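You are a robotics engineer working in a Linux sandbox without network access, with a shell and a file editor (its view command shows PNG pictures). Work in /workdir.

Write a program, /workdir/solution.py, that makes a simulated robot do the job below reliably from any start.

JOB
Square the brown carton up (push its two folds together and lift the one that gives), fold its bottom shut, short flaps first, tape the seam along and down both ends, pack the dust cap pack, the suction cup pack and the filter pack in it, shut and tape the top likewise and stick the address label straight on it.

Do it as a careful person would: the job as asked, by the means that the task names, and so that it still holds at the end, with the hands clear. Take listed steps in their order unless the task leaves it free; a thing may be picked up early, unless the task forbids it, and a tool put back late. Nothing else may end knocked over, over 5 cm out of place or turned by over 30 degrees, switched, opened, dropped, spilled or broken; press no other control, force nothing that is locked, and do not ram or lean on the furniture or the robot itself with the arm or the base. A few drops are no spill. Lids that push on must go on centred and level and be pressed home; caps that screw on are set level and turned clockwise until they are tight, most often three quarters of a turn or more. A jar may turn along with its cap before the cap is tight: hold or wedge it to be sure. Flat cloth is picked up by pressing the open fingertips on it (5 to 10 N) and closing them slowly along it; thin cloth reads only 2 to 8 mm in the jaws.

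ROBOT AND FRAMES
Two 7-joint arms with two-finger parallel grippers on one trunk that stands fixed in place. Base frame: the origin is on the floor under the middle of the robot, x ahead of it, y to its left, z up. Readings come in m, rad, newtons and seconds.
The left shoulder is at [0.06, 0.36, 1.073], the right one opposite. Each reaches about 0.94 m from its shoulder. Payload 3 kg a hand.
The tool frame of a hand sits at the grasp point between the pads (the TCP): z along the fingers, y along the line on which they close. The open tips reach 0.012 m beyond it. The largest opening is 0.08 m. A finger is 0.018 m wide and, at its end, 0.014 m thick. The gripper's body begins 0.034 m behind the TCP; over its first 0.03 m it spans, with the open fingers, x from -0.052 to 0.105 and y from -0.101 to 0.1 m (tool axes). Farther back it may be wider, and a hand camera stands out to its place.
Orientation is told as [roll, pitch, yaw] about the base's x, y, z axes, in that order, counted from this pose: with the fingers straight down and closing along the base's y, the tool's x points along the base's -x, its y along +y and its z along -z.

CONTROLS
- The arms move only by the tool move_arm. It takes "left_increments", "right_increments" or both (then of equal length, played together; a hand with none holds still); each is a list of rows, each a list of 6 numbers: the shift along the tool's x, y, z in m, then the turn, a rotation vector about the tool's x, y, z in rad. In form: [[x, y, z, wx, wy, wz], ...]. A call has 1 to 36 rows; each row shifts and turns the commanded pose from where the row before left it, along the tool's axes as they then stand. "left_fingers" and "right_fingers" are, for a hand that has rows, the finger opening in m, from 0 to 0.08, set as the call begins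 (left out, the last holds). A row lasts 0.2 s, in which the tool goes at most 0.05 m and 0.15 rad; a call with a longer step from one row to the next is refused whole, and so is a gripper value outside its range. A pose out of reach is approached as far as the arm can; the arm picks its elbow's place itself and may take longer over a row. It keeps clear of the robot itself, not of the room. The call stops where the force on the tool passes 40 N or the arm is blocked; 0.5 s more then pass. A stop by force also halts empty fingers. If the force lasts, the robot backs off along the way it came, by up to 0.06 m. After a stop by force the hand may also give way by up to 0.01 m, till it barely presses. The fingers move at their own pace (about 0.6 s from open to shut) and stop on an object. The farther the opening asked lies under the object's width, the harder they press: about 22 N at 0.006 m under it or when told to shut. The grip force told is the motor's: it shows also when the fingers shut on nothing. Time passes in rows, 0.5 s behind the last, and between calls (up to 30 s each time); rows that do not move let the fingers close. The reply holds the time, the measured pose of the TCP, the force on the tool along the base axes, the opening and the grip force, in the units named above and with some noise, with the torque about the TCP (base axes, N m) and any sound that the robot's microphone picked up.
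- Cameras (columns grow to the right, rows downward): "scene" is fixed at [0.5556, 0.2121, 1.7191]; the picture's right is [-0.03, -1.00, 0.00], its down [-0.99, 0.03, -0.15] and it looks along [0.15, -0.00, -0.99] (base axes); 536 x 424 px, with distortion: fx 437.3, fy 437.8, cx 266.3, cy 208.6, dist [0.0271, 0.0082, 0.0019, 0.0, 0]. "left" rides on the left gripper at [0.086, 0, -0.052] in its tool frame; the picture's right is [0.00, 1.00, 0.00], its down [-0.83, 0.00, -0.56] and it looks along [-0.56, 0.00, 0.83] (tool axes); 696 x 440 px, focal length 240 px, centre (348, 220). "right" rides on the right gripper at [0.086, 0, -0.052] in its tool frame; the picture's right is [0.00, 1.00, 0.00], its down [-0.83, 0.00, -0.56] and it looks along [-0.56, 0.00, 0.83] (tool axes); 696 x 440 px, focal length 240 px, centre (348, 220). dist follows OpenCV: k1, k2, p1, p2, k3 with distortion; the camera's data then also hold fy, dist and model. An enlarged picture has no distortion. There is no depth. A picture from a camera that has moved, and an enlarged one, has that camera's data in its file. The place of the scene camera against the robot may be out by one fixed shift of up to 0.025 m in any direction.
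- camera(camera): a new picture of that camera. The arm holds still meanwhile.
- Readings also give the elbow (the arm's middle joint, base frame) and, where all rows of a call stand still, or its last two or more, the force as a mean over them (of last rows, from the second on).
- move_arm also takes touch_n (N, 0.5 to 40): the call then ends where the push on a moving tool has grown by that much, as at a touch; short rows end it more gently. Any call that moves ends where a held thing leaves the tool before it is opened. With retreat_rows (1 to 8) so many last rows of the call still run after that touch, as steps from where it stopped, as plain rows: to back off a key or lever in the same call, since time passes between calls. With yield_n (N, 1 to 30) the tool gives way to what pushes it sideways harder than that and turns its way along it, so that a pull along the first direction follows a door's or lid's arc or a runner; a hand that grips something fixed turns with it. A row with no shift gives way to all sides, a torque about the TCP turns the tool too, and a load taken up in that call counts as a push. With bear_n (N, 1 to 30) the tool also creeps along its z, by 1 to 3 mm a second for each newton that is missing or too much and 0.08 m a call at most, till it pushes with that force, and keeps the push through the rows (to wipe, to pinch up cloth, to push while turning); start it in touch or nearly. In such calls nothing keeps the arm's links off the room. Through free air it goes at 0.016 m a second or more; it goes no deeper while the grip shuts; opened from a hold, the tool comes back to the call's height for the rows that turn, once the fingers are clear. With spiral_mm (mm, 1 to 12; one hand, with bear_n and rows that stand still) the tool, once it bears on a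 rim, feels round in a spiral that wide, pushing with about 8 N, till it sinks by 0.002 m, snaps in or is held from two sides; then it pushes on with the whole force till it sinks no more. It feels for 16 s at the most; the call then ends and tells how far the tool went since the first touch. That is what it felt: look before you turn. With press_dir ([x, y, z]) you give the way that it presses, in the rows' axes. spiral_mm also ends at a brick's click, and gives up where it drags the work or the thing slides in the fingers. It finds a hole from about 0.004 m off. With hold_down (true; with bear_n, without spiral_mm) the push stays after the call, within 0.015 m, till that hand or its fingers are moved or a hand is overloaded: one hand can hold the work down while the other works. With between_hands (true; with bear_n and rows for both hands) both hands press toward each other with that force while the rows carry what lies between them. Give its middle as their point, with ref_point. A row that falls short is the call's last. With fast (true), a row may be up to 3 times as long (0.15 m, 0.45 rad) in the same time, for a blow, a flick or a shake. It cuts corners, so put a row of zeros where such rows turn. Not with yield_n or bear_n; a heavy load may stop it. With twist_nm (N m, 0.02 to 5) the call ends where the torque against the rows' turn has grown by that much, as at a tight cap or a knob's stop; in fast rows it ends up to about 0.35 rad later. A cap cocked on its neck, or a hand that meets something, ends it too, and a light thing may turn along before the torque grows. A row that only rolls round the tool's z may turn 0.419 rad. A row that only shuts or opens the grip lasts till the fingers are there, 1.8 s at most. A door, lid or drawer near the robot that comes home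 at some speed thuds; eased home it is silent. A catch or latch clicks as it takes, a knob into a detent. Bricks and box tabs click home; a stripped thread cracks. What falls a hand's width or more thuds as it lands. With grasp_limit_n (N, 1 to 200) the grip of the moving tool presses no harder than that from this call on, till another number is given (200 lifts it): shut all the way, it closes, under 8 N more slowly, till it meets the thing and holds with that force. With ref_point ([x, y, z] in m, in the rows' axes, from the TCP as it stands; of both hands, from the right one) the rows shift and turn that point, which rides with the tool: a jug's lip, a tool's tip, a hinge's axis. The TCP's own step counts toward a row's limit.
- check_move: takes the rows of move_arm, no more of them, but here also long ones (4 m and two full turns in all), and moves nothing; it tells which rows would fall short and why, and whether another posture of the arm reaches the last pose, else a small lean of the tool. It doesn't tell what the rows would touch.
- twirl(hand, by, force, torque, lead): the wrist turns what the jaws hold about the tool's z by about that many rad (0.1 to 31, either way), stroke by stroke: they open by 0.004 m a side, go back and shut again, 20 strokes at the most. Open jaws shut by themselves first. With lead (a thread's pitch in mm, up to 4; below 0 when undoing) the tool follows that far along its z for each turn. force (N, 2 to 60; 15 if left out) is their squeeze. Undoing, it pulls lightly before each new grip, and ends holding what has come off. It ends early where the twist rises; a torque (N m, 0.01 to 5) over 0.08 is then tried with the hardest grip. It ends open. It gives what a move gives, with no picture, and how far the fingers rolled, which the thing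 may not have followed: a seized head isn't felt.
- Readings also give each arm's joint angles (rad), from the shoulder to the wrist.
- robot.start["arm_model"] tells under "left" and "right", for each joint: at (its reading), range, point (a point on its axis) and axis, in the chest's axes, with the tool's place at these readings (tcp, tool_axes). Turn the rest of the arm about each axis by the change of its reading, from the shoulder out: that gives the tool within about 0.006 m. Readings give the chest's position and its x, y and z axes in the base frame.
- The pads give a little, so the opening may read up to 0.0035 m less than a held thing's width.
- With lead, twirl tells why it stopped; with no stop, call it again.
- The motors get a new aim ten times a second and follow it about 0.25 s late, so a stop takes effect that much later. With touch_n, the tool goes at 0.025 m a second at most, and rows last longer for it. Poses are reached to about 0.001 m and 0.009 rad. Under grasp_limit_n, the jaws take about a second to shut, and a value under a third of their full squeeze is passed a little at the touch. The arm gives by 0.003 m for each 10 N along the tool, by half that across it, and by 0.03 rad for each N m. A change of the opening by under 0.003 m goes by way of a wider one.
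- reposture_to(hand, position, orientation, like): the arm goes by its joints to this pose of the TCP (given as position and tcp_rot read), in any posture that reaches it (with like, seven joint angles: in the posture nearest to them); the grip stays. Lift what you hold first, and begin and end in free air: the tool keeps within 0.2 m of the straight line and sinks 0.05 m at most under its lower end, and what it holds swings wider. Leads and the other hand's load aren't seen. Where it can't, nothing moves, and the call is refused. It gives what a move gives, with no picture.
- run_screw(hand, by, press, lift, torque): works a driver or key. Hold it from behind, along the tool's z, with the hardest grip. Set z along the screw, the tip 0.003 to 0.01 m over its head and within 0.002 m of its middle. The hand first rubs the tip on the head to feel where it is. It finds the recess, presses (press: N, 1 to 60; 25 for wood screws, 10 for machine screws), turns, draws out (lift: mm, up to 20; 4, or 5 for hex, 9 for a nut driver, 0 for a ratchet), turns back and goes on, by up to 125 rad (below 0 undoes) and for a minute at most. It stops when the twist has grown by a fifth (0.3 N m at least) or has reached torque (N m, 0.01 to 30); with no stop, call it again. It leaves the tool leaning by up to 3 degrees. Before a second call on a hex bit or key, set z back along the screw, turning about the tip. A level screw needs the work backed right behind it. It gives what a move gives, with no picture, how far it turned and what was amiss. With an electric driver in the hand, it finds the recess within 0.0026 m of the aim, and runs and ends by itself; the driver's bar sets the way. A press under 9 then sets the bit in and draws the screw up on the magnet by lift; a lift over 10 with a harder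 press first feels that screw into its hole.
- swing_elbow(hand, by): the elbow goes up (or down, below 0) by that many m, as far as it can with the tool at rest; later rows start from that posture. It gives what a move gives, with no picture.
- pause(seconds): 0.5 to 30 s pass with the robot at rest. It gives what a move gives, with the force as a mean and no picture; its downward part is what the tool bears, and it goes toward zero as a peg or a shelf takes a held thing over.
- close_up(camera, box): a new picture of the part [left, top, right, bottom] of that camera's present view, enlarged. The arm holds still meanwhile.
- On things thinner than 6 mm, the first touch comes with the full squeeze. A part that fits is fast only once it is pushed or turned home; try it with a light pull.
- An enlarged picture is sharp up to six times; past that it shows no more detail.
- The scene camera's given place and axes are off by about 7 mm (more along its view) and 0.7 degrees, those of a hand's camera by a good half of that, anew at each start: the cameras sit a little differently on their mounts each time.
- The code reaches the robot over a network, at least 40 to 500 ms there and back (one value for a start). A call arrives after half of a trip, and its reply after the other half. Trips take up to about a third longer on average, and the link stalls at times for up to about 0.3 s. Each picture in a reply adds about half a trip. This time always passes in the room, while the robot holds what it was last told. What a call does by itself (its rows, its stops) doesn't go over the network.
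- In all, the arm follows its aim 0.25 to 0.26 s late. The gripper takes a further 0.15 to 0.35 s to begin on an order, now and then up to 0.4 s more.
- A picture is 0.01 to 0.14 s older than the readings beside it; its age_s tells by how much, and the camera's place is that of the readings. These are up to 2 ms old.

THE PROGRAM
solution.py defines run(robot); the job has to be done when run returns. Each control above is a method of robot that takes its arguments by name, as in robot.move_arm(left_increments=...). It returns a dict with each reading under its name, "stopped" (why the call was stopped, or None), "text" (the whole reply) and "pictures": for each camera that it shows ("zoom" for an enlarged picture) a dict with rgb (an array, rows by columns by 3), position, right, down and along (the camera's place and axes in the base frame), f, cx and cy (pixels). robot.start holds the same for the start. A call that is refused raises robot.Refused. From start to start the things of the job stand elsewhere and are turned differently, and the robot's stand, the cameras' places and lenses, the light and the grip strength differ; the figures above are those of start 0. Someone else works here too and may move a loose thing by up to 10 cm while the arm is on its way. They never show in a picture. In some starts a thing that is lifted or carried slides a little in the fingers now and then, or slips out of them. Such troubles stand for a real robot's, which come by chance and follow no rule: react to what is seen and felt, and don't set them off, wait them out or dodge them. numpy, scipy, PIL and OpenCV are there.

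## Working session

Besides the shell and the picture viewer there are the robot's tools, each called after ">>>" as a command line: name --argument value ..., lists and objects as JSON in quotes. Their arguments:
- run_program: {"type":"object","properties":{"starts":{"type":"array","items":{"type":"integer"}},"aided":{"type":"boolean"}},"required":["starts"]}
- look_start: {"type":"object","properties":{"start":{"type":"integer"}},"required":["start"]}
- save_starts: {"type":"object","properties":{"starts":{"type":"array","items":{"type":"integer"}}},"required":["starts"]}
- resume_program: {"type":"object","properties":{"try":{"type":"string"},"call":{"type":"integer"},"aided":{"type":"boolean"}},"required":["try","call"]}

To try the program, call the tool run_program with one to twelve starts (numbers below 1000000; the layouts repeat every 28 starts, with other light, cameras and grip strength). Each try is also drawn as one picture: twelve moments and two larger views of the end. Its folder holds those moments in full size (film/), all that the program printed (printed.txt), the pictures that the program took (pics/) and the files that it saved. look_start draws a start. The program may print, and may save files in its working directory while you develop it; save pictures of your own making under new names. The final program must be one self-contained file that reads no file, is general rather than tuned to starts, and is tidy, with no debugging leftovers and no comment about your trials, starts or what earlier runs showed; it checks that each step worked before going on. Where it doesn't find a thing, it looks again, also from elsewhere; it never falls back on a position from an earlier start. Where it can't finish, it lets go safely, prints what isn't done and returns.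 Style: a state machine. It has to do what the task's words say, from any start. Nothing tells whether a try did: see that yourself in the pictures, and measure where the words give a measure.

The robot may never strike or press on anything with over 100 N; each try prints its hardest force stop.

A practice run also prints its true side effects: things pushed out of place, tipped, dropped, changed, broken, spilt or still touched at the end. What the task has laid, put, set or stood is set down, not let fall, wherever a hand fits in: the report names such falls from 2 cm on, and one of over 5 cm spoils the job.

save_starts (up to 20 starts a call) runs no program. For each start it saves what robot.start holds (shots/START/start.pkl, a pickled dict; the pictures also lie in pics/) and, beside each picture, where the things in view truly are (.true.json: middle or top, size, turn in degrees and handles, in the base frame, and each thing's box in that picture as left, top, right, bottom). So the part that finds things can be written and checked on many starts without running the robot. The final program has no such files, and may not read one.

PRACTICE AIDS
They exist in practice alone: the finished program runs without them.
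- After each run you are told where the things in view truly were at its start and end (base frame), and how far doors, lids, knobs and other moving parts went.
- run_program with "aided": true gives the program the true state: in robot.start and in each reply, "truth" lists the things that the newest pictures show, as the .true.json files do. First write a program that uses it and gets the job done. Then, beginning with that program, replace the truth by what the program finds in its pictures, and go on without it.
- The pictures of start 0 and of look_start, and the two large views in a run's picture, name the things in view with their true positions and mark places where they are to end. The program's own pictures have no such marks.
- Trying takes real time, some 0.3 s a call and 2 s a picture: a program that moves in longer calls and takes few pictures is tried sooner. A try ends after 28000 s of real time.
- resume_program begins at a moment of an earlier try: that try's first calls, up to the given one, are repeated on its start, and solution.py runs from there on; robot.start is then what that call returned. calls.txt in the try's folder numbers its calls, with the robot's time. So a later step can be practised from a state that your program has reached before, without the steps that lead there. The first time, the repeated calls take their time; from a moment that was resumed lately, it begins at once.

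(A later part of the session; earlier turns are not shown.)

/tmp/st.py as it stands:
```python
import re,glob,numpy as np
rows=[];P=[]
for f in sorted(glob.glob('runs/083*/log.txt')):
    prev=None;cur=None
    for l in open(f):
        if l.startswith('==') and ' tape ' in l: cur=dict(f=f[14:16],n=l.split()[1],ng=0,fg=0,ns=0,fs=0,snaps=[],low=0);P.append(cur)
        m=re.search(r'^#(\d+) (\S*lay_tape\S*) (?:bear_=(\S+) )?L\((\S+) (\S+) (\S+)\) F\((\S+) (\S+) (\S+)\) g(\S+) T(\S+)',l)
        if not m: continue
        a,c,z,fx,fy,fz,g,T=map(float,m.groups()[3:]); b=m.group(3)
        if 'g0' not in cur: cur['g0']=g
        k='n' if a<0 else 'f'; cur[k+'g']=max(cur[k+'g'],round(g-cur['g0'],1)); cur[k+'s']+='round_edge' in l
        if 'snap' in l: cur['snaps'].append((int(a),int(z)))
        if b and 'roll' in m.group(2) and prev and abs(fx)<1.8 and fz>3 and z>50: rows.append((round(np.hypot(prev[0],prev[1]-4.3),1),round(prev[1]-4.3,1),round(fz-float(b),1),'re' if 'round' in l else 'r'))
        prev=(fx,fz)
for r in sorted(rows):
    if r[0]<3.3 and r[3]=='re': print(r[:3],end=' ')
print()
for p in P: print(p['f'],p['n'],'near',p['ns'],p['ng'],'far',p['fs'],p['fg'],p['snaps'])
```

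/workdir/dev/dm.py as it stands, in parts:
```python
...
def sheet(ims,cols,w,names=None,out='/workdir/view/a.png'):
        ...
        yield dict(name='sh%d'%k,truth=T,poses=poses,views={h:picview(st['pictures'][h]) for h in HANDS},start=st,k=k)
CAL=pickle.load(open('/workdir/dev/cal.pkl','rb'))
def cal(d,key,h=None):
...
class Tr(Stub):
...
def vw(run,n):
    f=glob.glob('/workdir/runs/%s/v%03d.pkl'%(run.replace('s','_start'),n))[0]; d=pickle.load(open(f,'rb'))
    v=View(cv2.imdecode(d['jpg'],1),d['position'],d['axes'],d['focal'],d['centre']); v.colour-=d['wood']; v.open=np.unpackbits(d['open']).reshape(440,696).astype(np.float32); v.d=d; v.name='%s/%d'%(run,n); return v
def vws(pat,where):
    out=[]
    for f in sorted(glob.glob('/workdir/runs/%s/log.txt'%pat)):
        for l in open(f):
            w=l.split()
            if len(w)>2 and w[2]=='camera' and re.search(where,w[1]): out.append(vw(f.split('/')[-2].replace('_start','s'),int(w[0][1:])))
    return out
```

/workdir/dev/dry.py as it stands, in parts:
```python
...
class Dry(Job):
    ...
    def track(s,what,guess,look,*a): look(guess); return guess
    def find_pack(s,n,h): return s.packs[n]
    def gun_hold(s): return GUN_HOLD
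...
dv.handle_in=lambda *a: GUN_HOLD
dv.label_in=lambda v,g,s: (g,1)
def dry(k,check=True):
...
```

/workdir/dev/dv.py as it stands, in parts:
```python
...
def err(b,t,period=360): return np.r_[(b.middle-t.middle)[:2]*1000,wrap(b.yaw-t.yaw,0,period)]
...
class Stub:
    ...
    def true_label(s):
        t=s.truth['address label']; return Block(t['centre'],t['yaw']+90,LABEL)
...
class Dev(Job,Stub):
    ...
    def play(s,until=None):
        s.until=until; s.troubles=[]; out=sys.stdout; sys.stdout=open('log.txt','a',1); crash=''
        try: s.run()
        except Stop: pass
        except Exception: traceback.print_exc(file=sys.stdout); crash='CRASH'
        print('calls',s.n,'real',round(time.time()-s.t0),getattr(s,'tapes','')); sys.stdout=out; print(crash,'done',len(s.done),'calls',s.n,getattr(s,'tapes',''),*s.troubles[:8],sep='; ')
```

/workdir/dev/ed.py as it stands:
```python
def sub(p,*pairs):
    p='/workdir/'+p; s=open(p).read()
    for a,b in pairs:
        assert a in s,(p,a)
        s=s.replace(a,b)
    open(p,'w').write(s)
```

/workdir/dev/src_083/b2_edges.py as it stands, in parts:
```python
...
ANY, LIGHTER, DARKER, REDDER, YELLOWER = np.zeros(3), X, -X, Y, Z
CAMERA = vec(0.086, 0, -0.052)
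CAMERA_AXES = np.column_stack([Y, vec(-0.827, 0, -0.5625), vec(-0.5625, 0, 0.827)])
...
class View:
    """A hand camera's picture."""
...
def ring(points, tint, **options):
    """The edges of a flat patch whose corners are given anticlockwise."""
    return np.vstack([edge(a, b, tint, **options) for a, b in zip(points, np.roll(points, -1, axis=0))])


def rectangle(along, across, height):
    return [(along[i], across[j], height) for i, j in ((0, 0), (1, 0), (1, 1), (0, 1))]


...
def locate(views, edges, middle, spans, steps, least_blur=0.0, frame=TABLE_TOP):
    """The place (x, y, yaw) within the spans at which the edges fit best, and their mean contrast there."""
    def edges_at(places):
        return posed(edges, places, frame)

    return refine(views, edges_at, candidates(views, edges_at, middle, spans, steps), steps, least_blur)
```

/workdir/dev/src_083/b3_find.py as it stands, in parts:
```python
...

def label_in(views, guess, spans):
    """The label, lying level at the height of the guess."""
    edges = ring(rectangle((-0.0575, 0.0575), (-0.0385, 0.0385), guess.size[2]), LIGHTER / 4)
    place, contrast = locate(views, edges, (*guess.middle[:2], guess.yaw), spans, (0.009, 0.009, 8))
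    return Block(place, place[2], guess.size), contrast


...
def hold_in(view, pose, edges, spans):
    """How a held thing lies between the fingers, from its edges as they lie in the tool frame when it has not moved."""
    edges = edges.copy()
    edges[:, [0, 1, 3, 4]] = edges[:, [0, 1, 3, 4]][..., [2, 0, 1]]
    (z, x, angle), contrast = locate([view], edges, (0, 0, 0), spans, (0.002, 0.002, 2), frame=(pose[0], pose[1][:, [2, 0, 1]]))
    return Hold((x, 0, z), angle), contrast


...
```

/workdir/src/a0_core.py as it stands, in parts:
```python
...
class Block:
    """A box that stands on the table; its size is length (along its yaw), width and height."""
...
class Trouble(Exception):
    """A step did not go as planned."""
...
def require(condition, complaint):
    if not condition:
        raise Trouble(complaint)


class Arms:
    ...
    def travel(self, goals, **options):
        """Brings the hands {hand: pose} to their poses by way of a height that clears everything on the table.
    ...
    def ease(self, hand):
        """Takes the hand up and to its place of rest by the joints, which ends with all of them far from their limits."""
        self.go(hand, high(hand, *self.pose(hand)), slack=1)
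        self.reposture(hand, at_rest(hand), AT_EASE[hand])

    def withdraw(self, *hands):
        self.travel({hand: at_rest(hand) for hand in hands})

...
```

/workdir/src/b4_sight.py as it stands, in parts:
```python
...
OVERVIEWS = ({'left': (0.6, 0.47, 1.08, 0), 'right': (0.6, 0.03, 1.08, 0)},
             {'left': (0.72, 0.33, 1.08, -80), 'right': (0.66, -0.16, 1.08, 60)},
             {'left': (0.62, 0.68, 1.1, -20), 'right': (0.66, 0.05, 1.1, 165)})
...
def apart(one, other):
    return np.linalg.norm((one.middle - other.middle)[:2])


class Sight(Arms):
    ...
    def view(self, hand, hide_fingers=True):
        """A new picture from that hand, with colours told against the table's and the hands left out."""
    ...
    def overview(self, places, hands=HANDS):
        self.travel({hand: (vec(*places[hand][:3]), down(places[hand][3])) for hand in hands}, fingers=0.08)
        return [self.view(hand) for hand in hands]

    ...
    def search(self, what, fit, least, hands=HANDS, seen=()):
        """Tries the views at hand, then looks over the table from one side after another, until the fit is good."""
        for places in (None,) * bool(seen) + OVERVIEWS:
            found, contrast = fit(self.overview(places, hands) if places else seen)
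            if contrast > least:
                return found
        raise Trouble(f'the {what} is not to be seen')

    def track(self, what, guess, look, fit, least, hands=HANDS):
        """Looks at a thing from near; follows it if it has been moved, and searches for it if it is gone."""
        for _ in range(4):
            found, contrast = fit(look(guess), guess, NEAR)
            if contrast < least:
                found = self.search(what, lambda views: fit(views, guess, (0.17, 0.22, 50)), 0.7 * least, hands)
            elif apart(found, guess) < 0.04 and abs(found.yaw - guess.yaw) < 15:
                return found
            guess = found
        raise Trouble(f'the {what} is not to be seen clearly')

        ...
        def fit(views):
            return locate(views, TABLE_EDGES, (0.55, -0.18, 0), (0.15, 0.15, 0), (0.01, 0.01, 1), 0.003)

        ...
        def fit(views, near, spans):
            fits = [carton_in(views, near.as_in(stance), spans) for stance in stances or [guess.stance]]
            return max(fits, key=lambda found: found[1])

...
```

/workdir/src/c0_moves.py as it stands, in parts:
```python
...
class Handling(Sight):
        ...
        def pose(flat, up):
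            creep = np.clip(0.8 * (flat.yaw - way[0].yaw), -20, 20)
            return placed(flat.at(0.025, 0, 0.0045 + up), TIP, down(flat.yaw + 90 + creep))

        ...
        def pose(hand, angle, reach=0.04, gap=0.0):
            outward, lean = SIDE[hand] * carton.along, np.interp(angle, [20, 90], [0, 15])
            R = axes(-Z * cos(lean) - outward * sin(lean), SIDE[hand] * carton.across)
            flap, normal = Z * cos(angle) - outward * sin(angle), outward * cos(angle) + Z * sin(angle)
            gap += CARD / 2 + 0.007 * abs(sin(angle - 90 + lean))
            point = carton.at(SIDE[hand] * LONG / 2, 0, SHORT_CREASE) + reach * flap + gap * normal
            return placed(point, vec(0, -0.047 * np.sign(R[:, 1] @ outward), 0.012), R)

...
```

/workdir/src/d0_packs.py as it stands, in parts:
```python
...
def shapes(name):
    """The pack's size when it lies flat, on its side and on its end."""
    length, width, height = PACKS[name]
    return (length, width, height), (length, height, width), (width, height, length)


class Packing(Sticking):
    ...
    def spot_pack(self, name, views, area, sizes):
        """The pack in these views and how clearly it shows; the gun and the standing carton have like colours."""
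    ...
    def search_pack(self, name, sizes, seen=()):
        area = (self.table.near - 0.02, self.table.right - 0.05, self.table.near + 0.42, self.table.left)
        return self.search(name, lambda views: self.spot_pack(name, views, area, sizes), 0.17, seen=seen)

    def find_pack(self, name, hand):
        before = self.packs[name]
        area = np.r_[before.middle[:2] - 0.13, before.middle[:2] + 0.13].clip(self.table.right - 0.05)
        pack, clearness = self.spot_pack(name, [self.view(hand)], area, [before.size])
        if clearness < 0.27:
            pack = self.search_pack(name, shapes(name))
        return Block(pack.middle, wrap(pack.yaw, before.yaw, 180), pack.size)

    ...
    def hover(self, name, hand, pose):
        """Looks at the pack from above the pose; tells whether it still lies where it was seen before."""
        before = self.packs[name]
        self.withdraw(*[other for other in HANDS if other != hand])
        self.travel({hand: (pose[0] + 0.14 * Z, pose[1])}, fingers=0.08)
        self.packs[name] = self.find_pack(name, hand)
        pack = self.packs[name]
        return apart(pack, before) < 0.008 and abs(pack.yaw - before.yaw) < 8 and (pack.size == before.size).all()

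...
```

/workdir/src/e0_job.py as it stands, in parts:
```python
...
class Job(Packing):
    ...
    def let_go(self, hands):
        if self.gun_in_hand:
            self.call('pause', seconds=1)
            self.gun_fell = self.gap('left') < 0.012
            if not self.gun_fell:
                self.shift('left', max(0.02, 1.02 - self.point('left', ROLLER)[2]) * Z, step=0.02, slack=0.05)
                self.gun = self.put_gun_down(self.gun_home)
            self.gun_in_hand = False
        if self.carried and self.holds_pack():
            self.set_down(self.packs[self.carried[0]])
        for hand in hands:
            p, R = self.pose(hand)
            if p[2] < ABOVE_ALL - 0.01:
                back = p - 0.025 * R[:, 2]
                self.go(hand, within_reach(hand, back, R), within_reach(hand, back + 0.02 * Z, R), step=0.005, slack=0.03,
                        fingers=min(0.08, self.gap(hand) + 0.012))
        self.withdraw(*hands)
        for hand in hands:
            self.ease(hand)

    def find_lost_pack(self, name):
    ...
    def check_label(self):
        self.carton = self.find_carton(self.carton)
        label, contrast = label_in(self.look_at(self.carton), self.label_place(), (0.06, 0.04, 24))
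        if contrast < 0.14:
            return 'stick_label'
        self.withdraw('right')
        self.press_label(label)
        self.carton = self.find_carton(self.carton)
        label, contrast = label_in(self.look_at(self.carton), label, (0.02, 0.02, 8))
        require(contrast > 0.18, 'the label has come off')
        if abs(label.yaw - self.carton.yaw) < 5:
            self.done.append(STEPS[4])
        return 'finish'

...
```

```bash
cd /workdir; python3 - <<'E'
import sys; sys.path.insert(0,'dev')
from ed import sub
sub('src/b4_sight.py',
('''        for places in (None,) * bool(seen) + OVERVIEWS:
            found, contrast = fit(self.overview(places, hands) if places else seen)
            if contrast > least:
                return found
        raise Trouble(f'the {what} is not to be seen')
''','''        fits = []
        for places in (None,) * bool(seen) + OVERVIEWS:
            fits.append(fit(self.overview(places, hands) if places else seen))
            if fits[-1][1] > least:
                break
        found, contrast = max(fits, key=lambda result: result[1])
        require(contrast > 0.7 * least, f'the {what} is not to be seen')
        return found
'''),
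('''        """Looks at a thing from near; follows it if it has been moved, and searches for it if it is gone."""''',
'''        """Looks at a thing from near; follows it if it has been moved, and searches for it if it is gone.

        A faint fit will do where it confirms what was seen before."""'''),
('''            if contrast < least:
''','''            confirmed = apart(found, guess) < 0.012 and abs(found.yaw - guess.yaw) < 5
            if contrast < least * (0.6 if confirmed else 1):
'''))
sub('src/d0_packs.py',
('''    def find_pack(self, name, hand):
        before = self.packs[name]
        area = np.r_[before.middle[:2] - 0.13, before.middle[:2] + 0.13].clip(self.table.right - 0.05)
        pack, clearness = self.spot_pack(name, [self.view(hand)], area, [before.size])
        if clearness < 0.27:
            pack = self.search_pack(name, shapes(name))
        return''','''    def find_pack(self, name, hand, pose):
        """Looks for the pack with that hand, which ends at this pose."""
        def come():
            self.withdraw(*[other for other in HANDS if other != hand])
            self.travel({hand: pose}, fingers=0.08)

        come()
        before = self.packs[name]
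        area = np.r_[before.middle[:2] - 0.13, before.middle[:2] + 0.13].clip(self.table.right - 0.05)
        pack, clearness = self.spot_pack(name, [self.view(hand)], area, [before.size])
        if clearness < 0.27:
            pack = self.search_pack(name, shapes(name))
            come()
        return'''),
('''        self.withdraw(*[other for other in HANDS if other != hand])
        self.travel({hand: (pose[0] + 0.14 * Z, pose[1])}, fingers=0.08)
        self.packs[name] = self.find_pack(name, hand)
        pack = self.packs[name]
''','''        pack = self.packs[name] = self.find_pack(name, hand, (pose[0] + 0.14 * Z, pose[1]))
'''))
sub('src/e0_job.py',
('''        self.withdraw(*hands)
        for hand in hands:
            self.ease(hand)
''','''        for hand in sorted(hands, key=lambda hand: -self.pose(hand)[0][2]):
            self.withdraw(hand)
            self.ease(hand)
'''))
sub('dev/dry.py',("def find_pack(s,n,h): return s.packs[n]","def spot_pack(s,n,*a): return s.packs[n],1"))
E
cat > /tmp/k3.py <<'E'
import sys; sys.path.insert(0,'/workdir/dev')
from dm import *
def gain(v,g):
    w=View(np.clip(v.rgb*g,0,255).astype(np.uint8),v.position,v.axes,v.focal,v.centre); w.open=v.open; return w
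for f in sorted(glob.glob('/workdir/runs/084*/log.txt')):
    run=f.split('/')[-2].replace('_start','s'); L=open(f).read()
    ns=[int(n) for n in re.findall(r'FIT #(\d+) label_in  2',L)][:1]+[-int(n) for n in re.findall(r'FIT #(\d+) carton_in  2 .* shut 0.101',L)][-3:-2]
    for n in ns:
        V=[vw(run,abs(n)-1),vw(run,abs(n))]; C=V[0].d['carton']; g=Block(C.at(-.007,LABEL_SIDE),C.yaw,(*LABEL[:2],.102)); o=[]
        for G in (1,1.8):
            for tint in (LIGHTER/4,(LIGHTER-YELLOWER)/4,LIGHTER/4-YELLOWER/2):
                p,c=locate([gain(v,G) for v in V],ring(rectangle((-.0575,.0575),(-.0385,.0385),.102),tint),(*g.middle[:2],g.yaw),(.06,.04,24),(.009,.009,8))
                e=err(Block(p,p[2],LABEL),Tr(V[0].d).true_label(),180); o.append('%.2f(%d)'%(c,min(99,np.hypot(*e[:2]))))
        print(run,n,*o)
E
python3 /tmp/k3.py
```

```text
084s0 485 0.25(2) 0.36(2) 0.44(2) 0.15(2) 0.32(2) 0.42(2)
084s0 -458 0.07(99) 0.08(99) 0.09(99) 0.07(99) 0.08(99) 0.10(99)
084s30 448 0.30(2) 0.42(1) 0.50(1) 0.24(2) 0.38(1) 0.47(1)
084s30 -421 0.08(99) 0.07(99) 0.10(99) 0.09(99) 0.08(99) 0.11(99)
084s35 494 0.24(3) 0.34(2) 0.42(2) 0.14(3) 0.28(2) 0.38(2)
084s35 -467 0.07(99) 0.07(99) 0.09(99) 0.08(99) 0.07(99) 0.11(99)
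084s37 -501 0.09(99) 0.07(99) 0.10(99) 0.10(99) 0.10(99) 0.10(99)
084s40 476 0.23(1) 0.35(1) 0.44(2) 0.13(1) 0.32(1) 0.42(1)
084s40 -449 0.09(99) 0.08(99) 0.10(99) 0.09(99) 0.09(99) 0.11(99)
084s46 545 0.32(1) 0.45(1) 0.54(1) 0.17(1) 0.38(1) 0.51(1)
084s46 -518 0.10(99) 0.12(99) 0.14(99) 0.11(99) 0.12(99) 0.15(99)
084s8 527 0.22(0) 0.35(0) 0.44(0) 0.12(1) 0.28(1) 0.39(1)
084s8 -500 0.06(99) 0.08(99) 0.11(99) 0.06(99) 0.08(99) 0.12(99)
```

```bash
cd /workdir; cat > /tmp/k4.py <<'E'
import sys; sys.path.insert(0,'/workdir/dev')
from dm import *
def gain(v,g):
    w=View(np.clip(v.rgb*g,0,255).astype(np.uint8),v.position,v.axes,v.focal,v.centre); w.open=v.open; return w
for v in vws('084*','label_hold')[:8]:
    o=[]
    for G in (1,1.8):
        for tint in (LIGHTER/2,LIGHTER/4-YELLOWER/2):
            E=HELD_LABEL_EDGES.copy(); E[:,2]=tint; h,c=hold_in(gain(v,G),v.d['poses']['right'],E,(.016,.016,24)); o.append('%.2f(%.1f %.1f %.1f)'%(c,h.slide[0]*1000,h.slide[2]*1000,h.angle))
    print(v.name,*o)
E
python3 /tmp/k4.py
```

```text
084s0/469 0.34(-2.8 1.3 0.2) 0.30(-3.1 1.6 0.3) 0.33(-2.9 1.3 0.2) 0.32(-3.1 1.6 0.3)
084s30/432 0.34(-2.0 -1.8 0.6) 0.30(-1.7 -0.9 0.1) 0.32(-2.2 -1.8 0.8) 0.30(-2.2 -0.9 0.4)
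084s35/478 0.37(-2.4 -0.4 -0.9) 0.31(-2.8 -0.2 -0.6) 0.28(-2.8 -0.3 -0.8) 0.28(-2.9 0.4 -0.7)
084s37/467 0.16(10.3 10.3 6.0) 0.11(7.7 -16.1 5.8) 0.16(7.5 -16.5 5.9) 0.12(7.6 -16.2 5.8)
084s37/497 0.15(9.0 -14.9 6.8) 0.11(8.9 -15.0 7.0) 0.16(9.4 -14.6 6.3) 0.12(8.9 -15.0 7.0)
084s37/527 0.15(7.5 -18.1 5.5) 0.12(7.6 -18.2 5.6) 0.16(7.5 -18.1 5.5) 0.12(7.6 -18.1 5.6)
084s37/557 0.15(9.4 -13.9 6.0) 0.11(9.2 -14.0 6.1) 0.16(9.4 -13.9 6.0) 0.12(9.2 -14.0 6.3)
084s40/460 0.35(3.6 -3.8 0.6) 0.31(3.7 -3.7 0.7) 0.28(3.7 -3.6 0.6) 0.30(3.7 -3.7 0.6)
```

```bash
cd /workdir; python3 - <<'E'
import sys; sys.path.insert(0,'dev')
from ed import sub
sub('src/b3_find.py',
('''def label_in(views, guess, spans):
    """The label, lying level at the height of the guess."""
    edges = ring(rectangle((-0.0575, 0.0575), (-0.0385, 0.0385), guess.size[2]), LIGHTER / 4)''',
'''def label_in(views, guess, spans, tint=LIGHTER / 4):
    """The label, lying level at the height of the guess; the tint sets it off from what it lies on."""
    edges = ring(rectangle((-0.0575, 0.0575), (-0.0385, 0.0385), guess.size[2]), tint)'''))
sub('src/b2_edges.py',('''CAMERA = vec''','''WHITER = LIGHTER / 4 - YELLOWER / 2
CAMERA = vec'''))
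sub('src/e0_job.py',('(0.06, 0.04, 24))\n        if contrast < 0.14','(0.06, 0.04, 24), WHITER)\n        if contrast < 0.22'),
('(0.02, 0.02, 8))\n        require(contrast > 0.18','(0.02, 0.02, 8), WHITER)\n        require(contrast > 0.25'))
sub('dev/dry.py',('lambda v,g,s: (g,1)','lambda v,g,*s: (g,1)'))
E
cat > dev/build.sh <<'E'
#!/bin/bash
cat /workdir/src/[a-y]*.py > /workdir/solution.py; python3 -m py_compile /workdir/solution.py && wc -l /workdir/solution.py
E
cat > dev/devmode.sh <<'E'
#!/bin/bash
printf "import sys; sys.path.insert(0,'/workdir/dev')\nfrom dv import *\ndef run(robot): Dev(robot).play()\n" > /workdir/solution.py
E
chmod +x dev/*.sh; cd /tmp; python3 /workdir/dev/dry.py 0 5; cat /tmp/st2.py; sed -i "s/083\*/'+sys.argv[1]+'/" /tmp/st.py /tmp/st2.py; head -5 /tmp/st.py
```

```text
0; calls; 400
{'square_carton': (np.float64(0.023), 71), 'fold_short': (np.float64(0.019), 107), 'fold_left': (np.float64(0.005), 114), 'make_room': (np.float64(0.005), 222), 'stick_label': (np.float64(0.022), 382)}
5; calls; 414; fold_short/l reach -0.002; square_carton/r clear 0.011; turn_upright/r clear 0.011; make_room/r clear 0.012
{'square_carton': (np.float64(0.023), 74), 'fold_short': (np.float64(0.019), 110), 'fold_left': (np.float64(0.005), 117), 'make_room': (np.float64(0.006), 225), 'stick_label': (np.float64(0.022), 396)}
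import re,glob,numpy as np
for f in sorted(glob.glob('runs/083*/log.txt')):
    cur=None;out=[]
    for l in open(f):
        if l.startswith('==') and ' tape ' in l: cur=[f[14:16]+l.split()[1]];out.append(cur)
        m=re.search(r'^#(\d+) (\S*lay_tape\S*) (?:bear_=(\S+) )?L\((\S+) (\S+) (\S+)\) F\((\S+) (\S+) (\S+)\) g(\S+) T(\S+)',l)
        if not m: continue
        a,c,z,fx,fy,fz,g,T=map(float,m.groups()[3:]); b=m.group(3)
        if b and a>80 and (len(cur)>1 or a>100): cur.append('%s%.0f:(%d,%d|%.1f,%.1f)'%('' if 'round' in l else '*',float(b),a,z-52,fx,fz))
    for c in out[:5]: print(*c)
import re,glob,numpy as np
rows=[];P=[]
for f in sorted(glob.glob('runs/'+sys.argv[1]+'/log.txt')):
    prev=None;cur=None
    for l in open(f):
```

```bash
cd /workdir; sed -i '1s/$/,sys/' /tmp/st.py /tmp/st2.py; python3 /tmp/st.py '084*' | cut -c1-200 | tail -32; grep -h "handle_in" runs/084*/log.txt | awk '{printf "%s ", $(NF)}'; echo; cat > /tmp/k5.py <<'E'
import sys; sys.path.insert(0,'/workdir/dev')
from dm import *
vs=[v for v in vws(sys.argv[1],'check_tape>missing_tape$')]
print(len(vs)); sheet([v.rgb[60:330,168:528] for v in vs][:int(sys.argv[2])],8,180,[v.name for v in vs])
E
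python3 /tmp/k5.py '084*' 32
```

```text
0/ #199 near 0 3.3 far 0 0.6 []
0/ #402 near 0 1.7 far 0 4.3 [(106, 5), (47, 132)]
30 #149 near 0 0.1 far 0 0 []
30 #367 near 0 1.3 far 0 0 []
35 #149 near 0 1.4 far 0 0 []
35 #401 near 0 6.0 far 0 0.5 []
37 #165 near 0 1.0 far 0 0.1 []
37 #386 near 0 2.0 far 0 0 []
40 #175 near 0 1.4 far 0 0 []
40 #395 near 0 1.0 far 0 0 []
46 #186 near 0 4.5 far 0 0.1 []
46 #464 near 0 2.0 far 0 0.7 []
8/ #187 near 0 0.4 far 0 0 []
8/ #424 near 0 0 far 0 0 []
-12.0 -11.0 -10.8 -11.3 -12.1 -11.9 -12.1 -12.4 -11.7 -11.8 3.9 4.6 -10.7 -9.3 -11.9 -12.1 -11.9 -12.3 -11.3 -12.1 -11.7 -11.3 -10.9 -10.5 -9.2 20.0 -11.5 -12.1 -10.7 -10.1 
28
```

View /workdir/view/a.png

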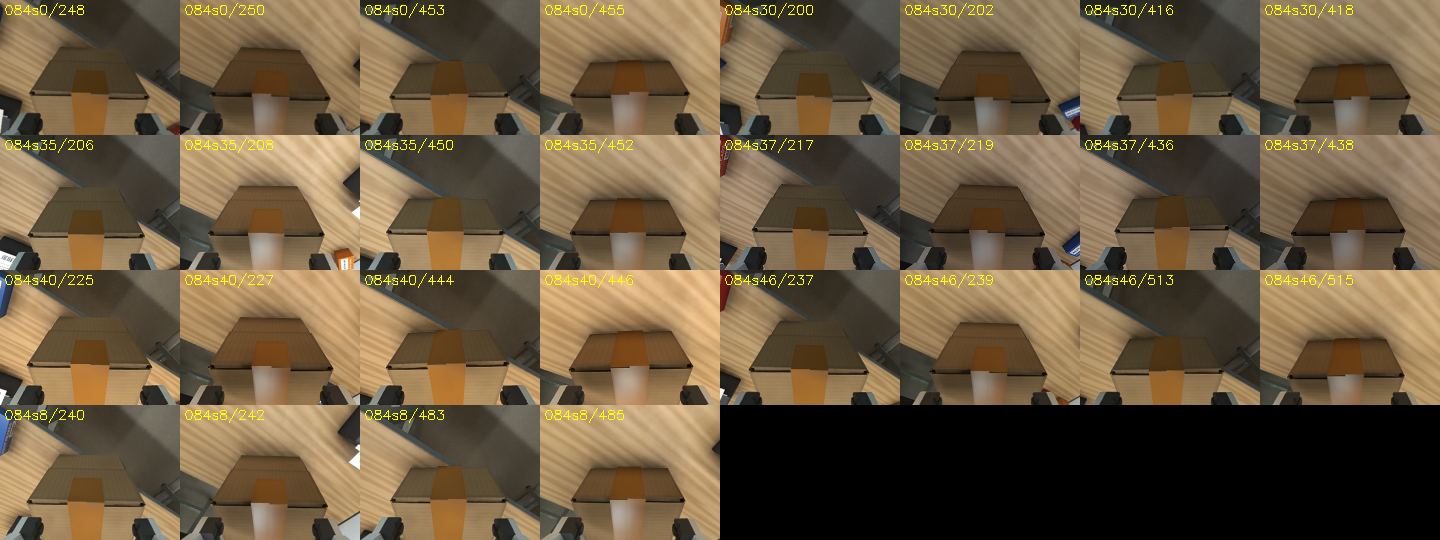

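```bash
cd /workdir; cp -r src dev/src_085; dev/devmode.sh
```

```text
(no output)
```

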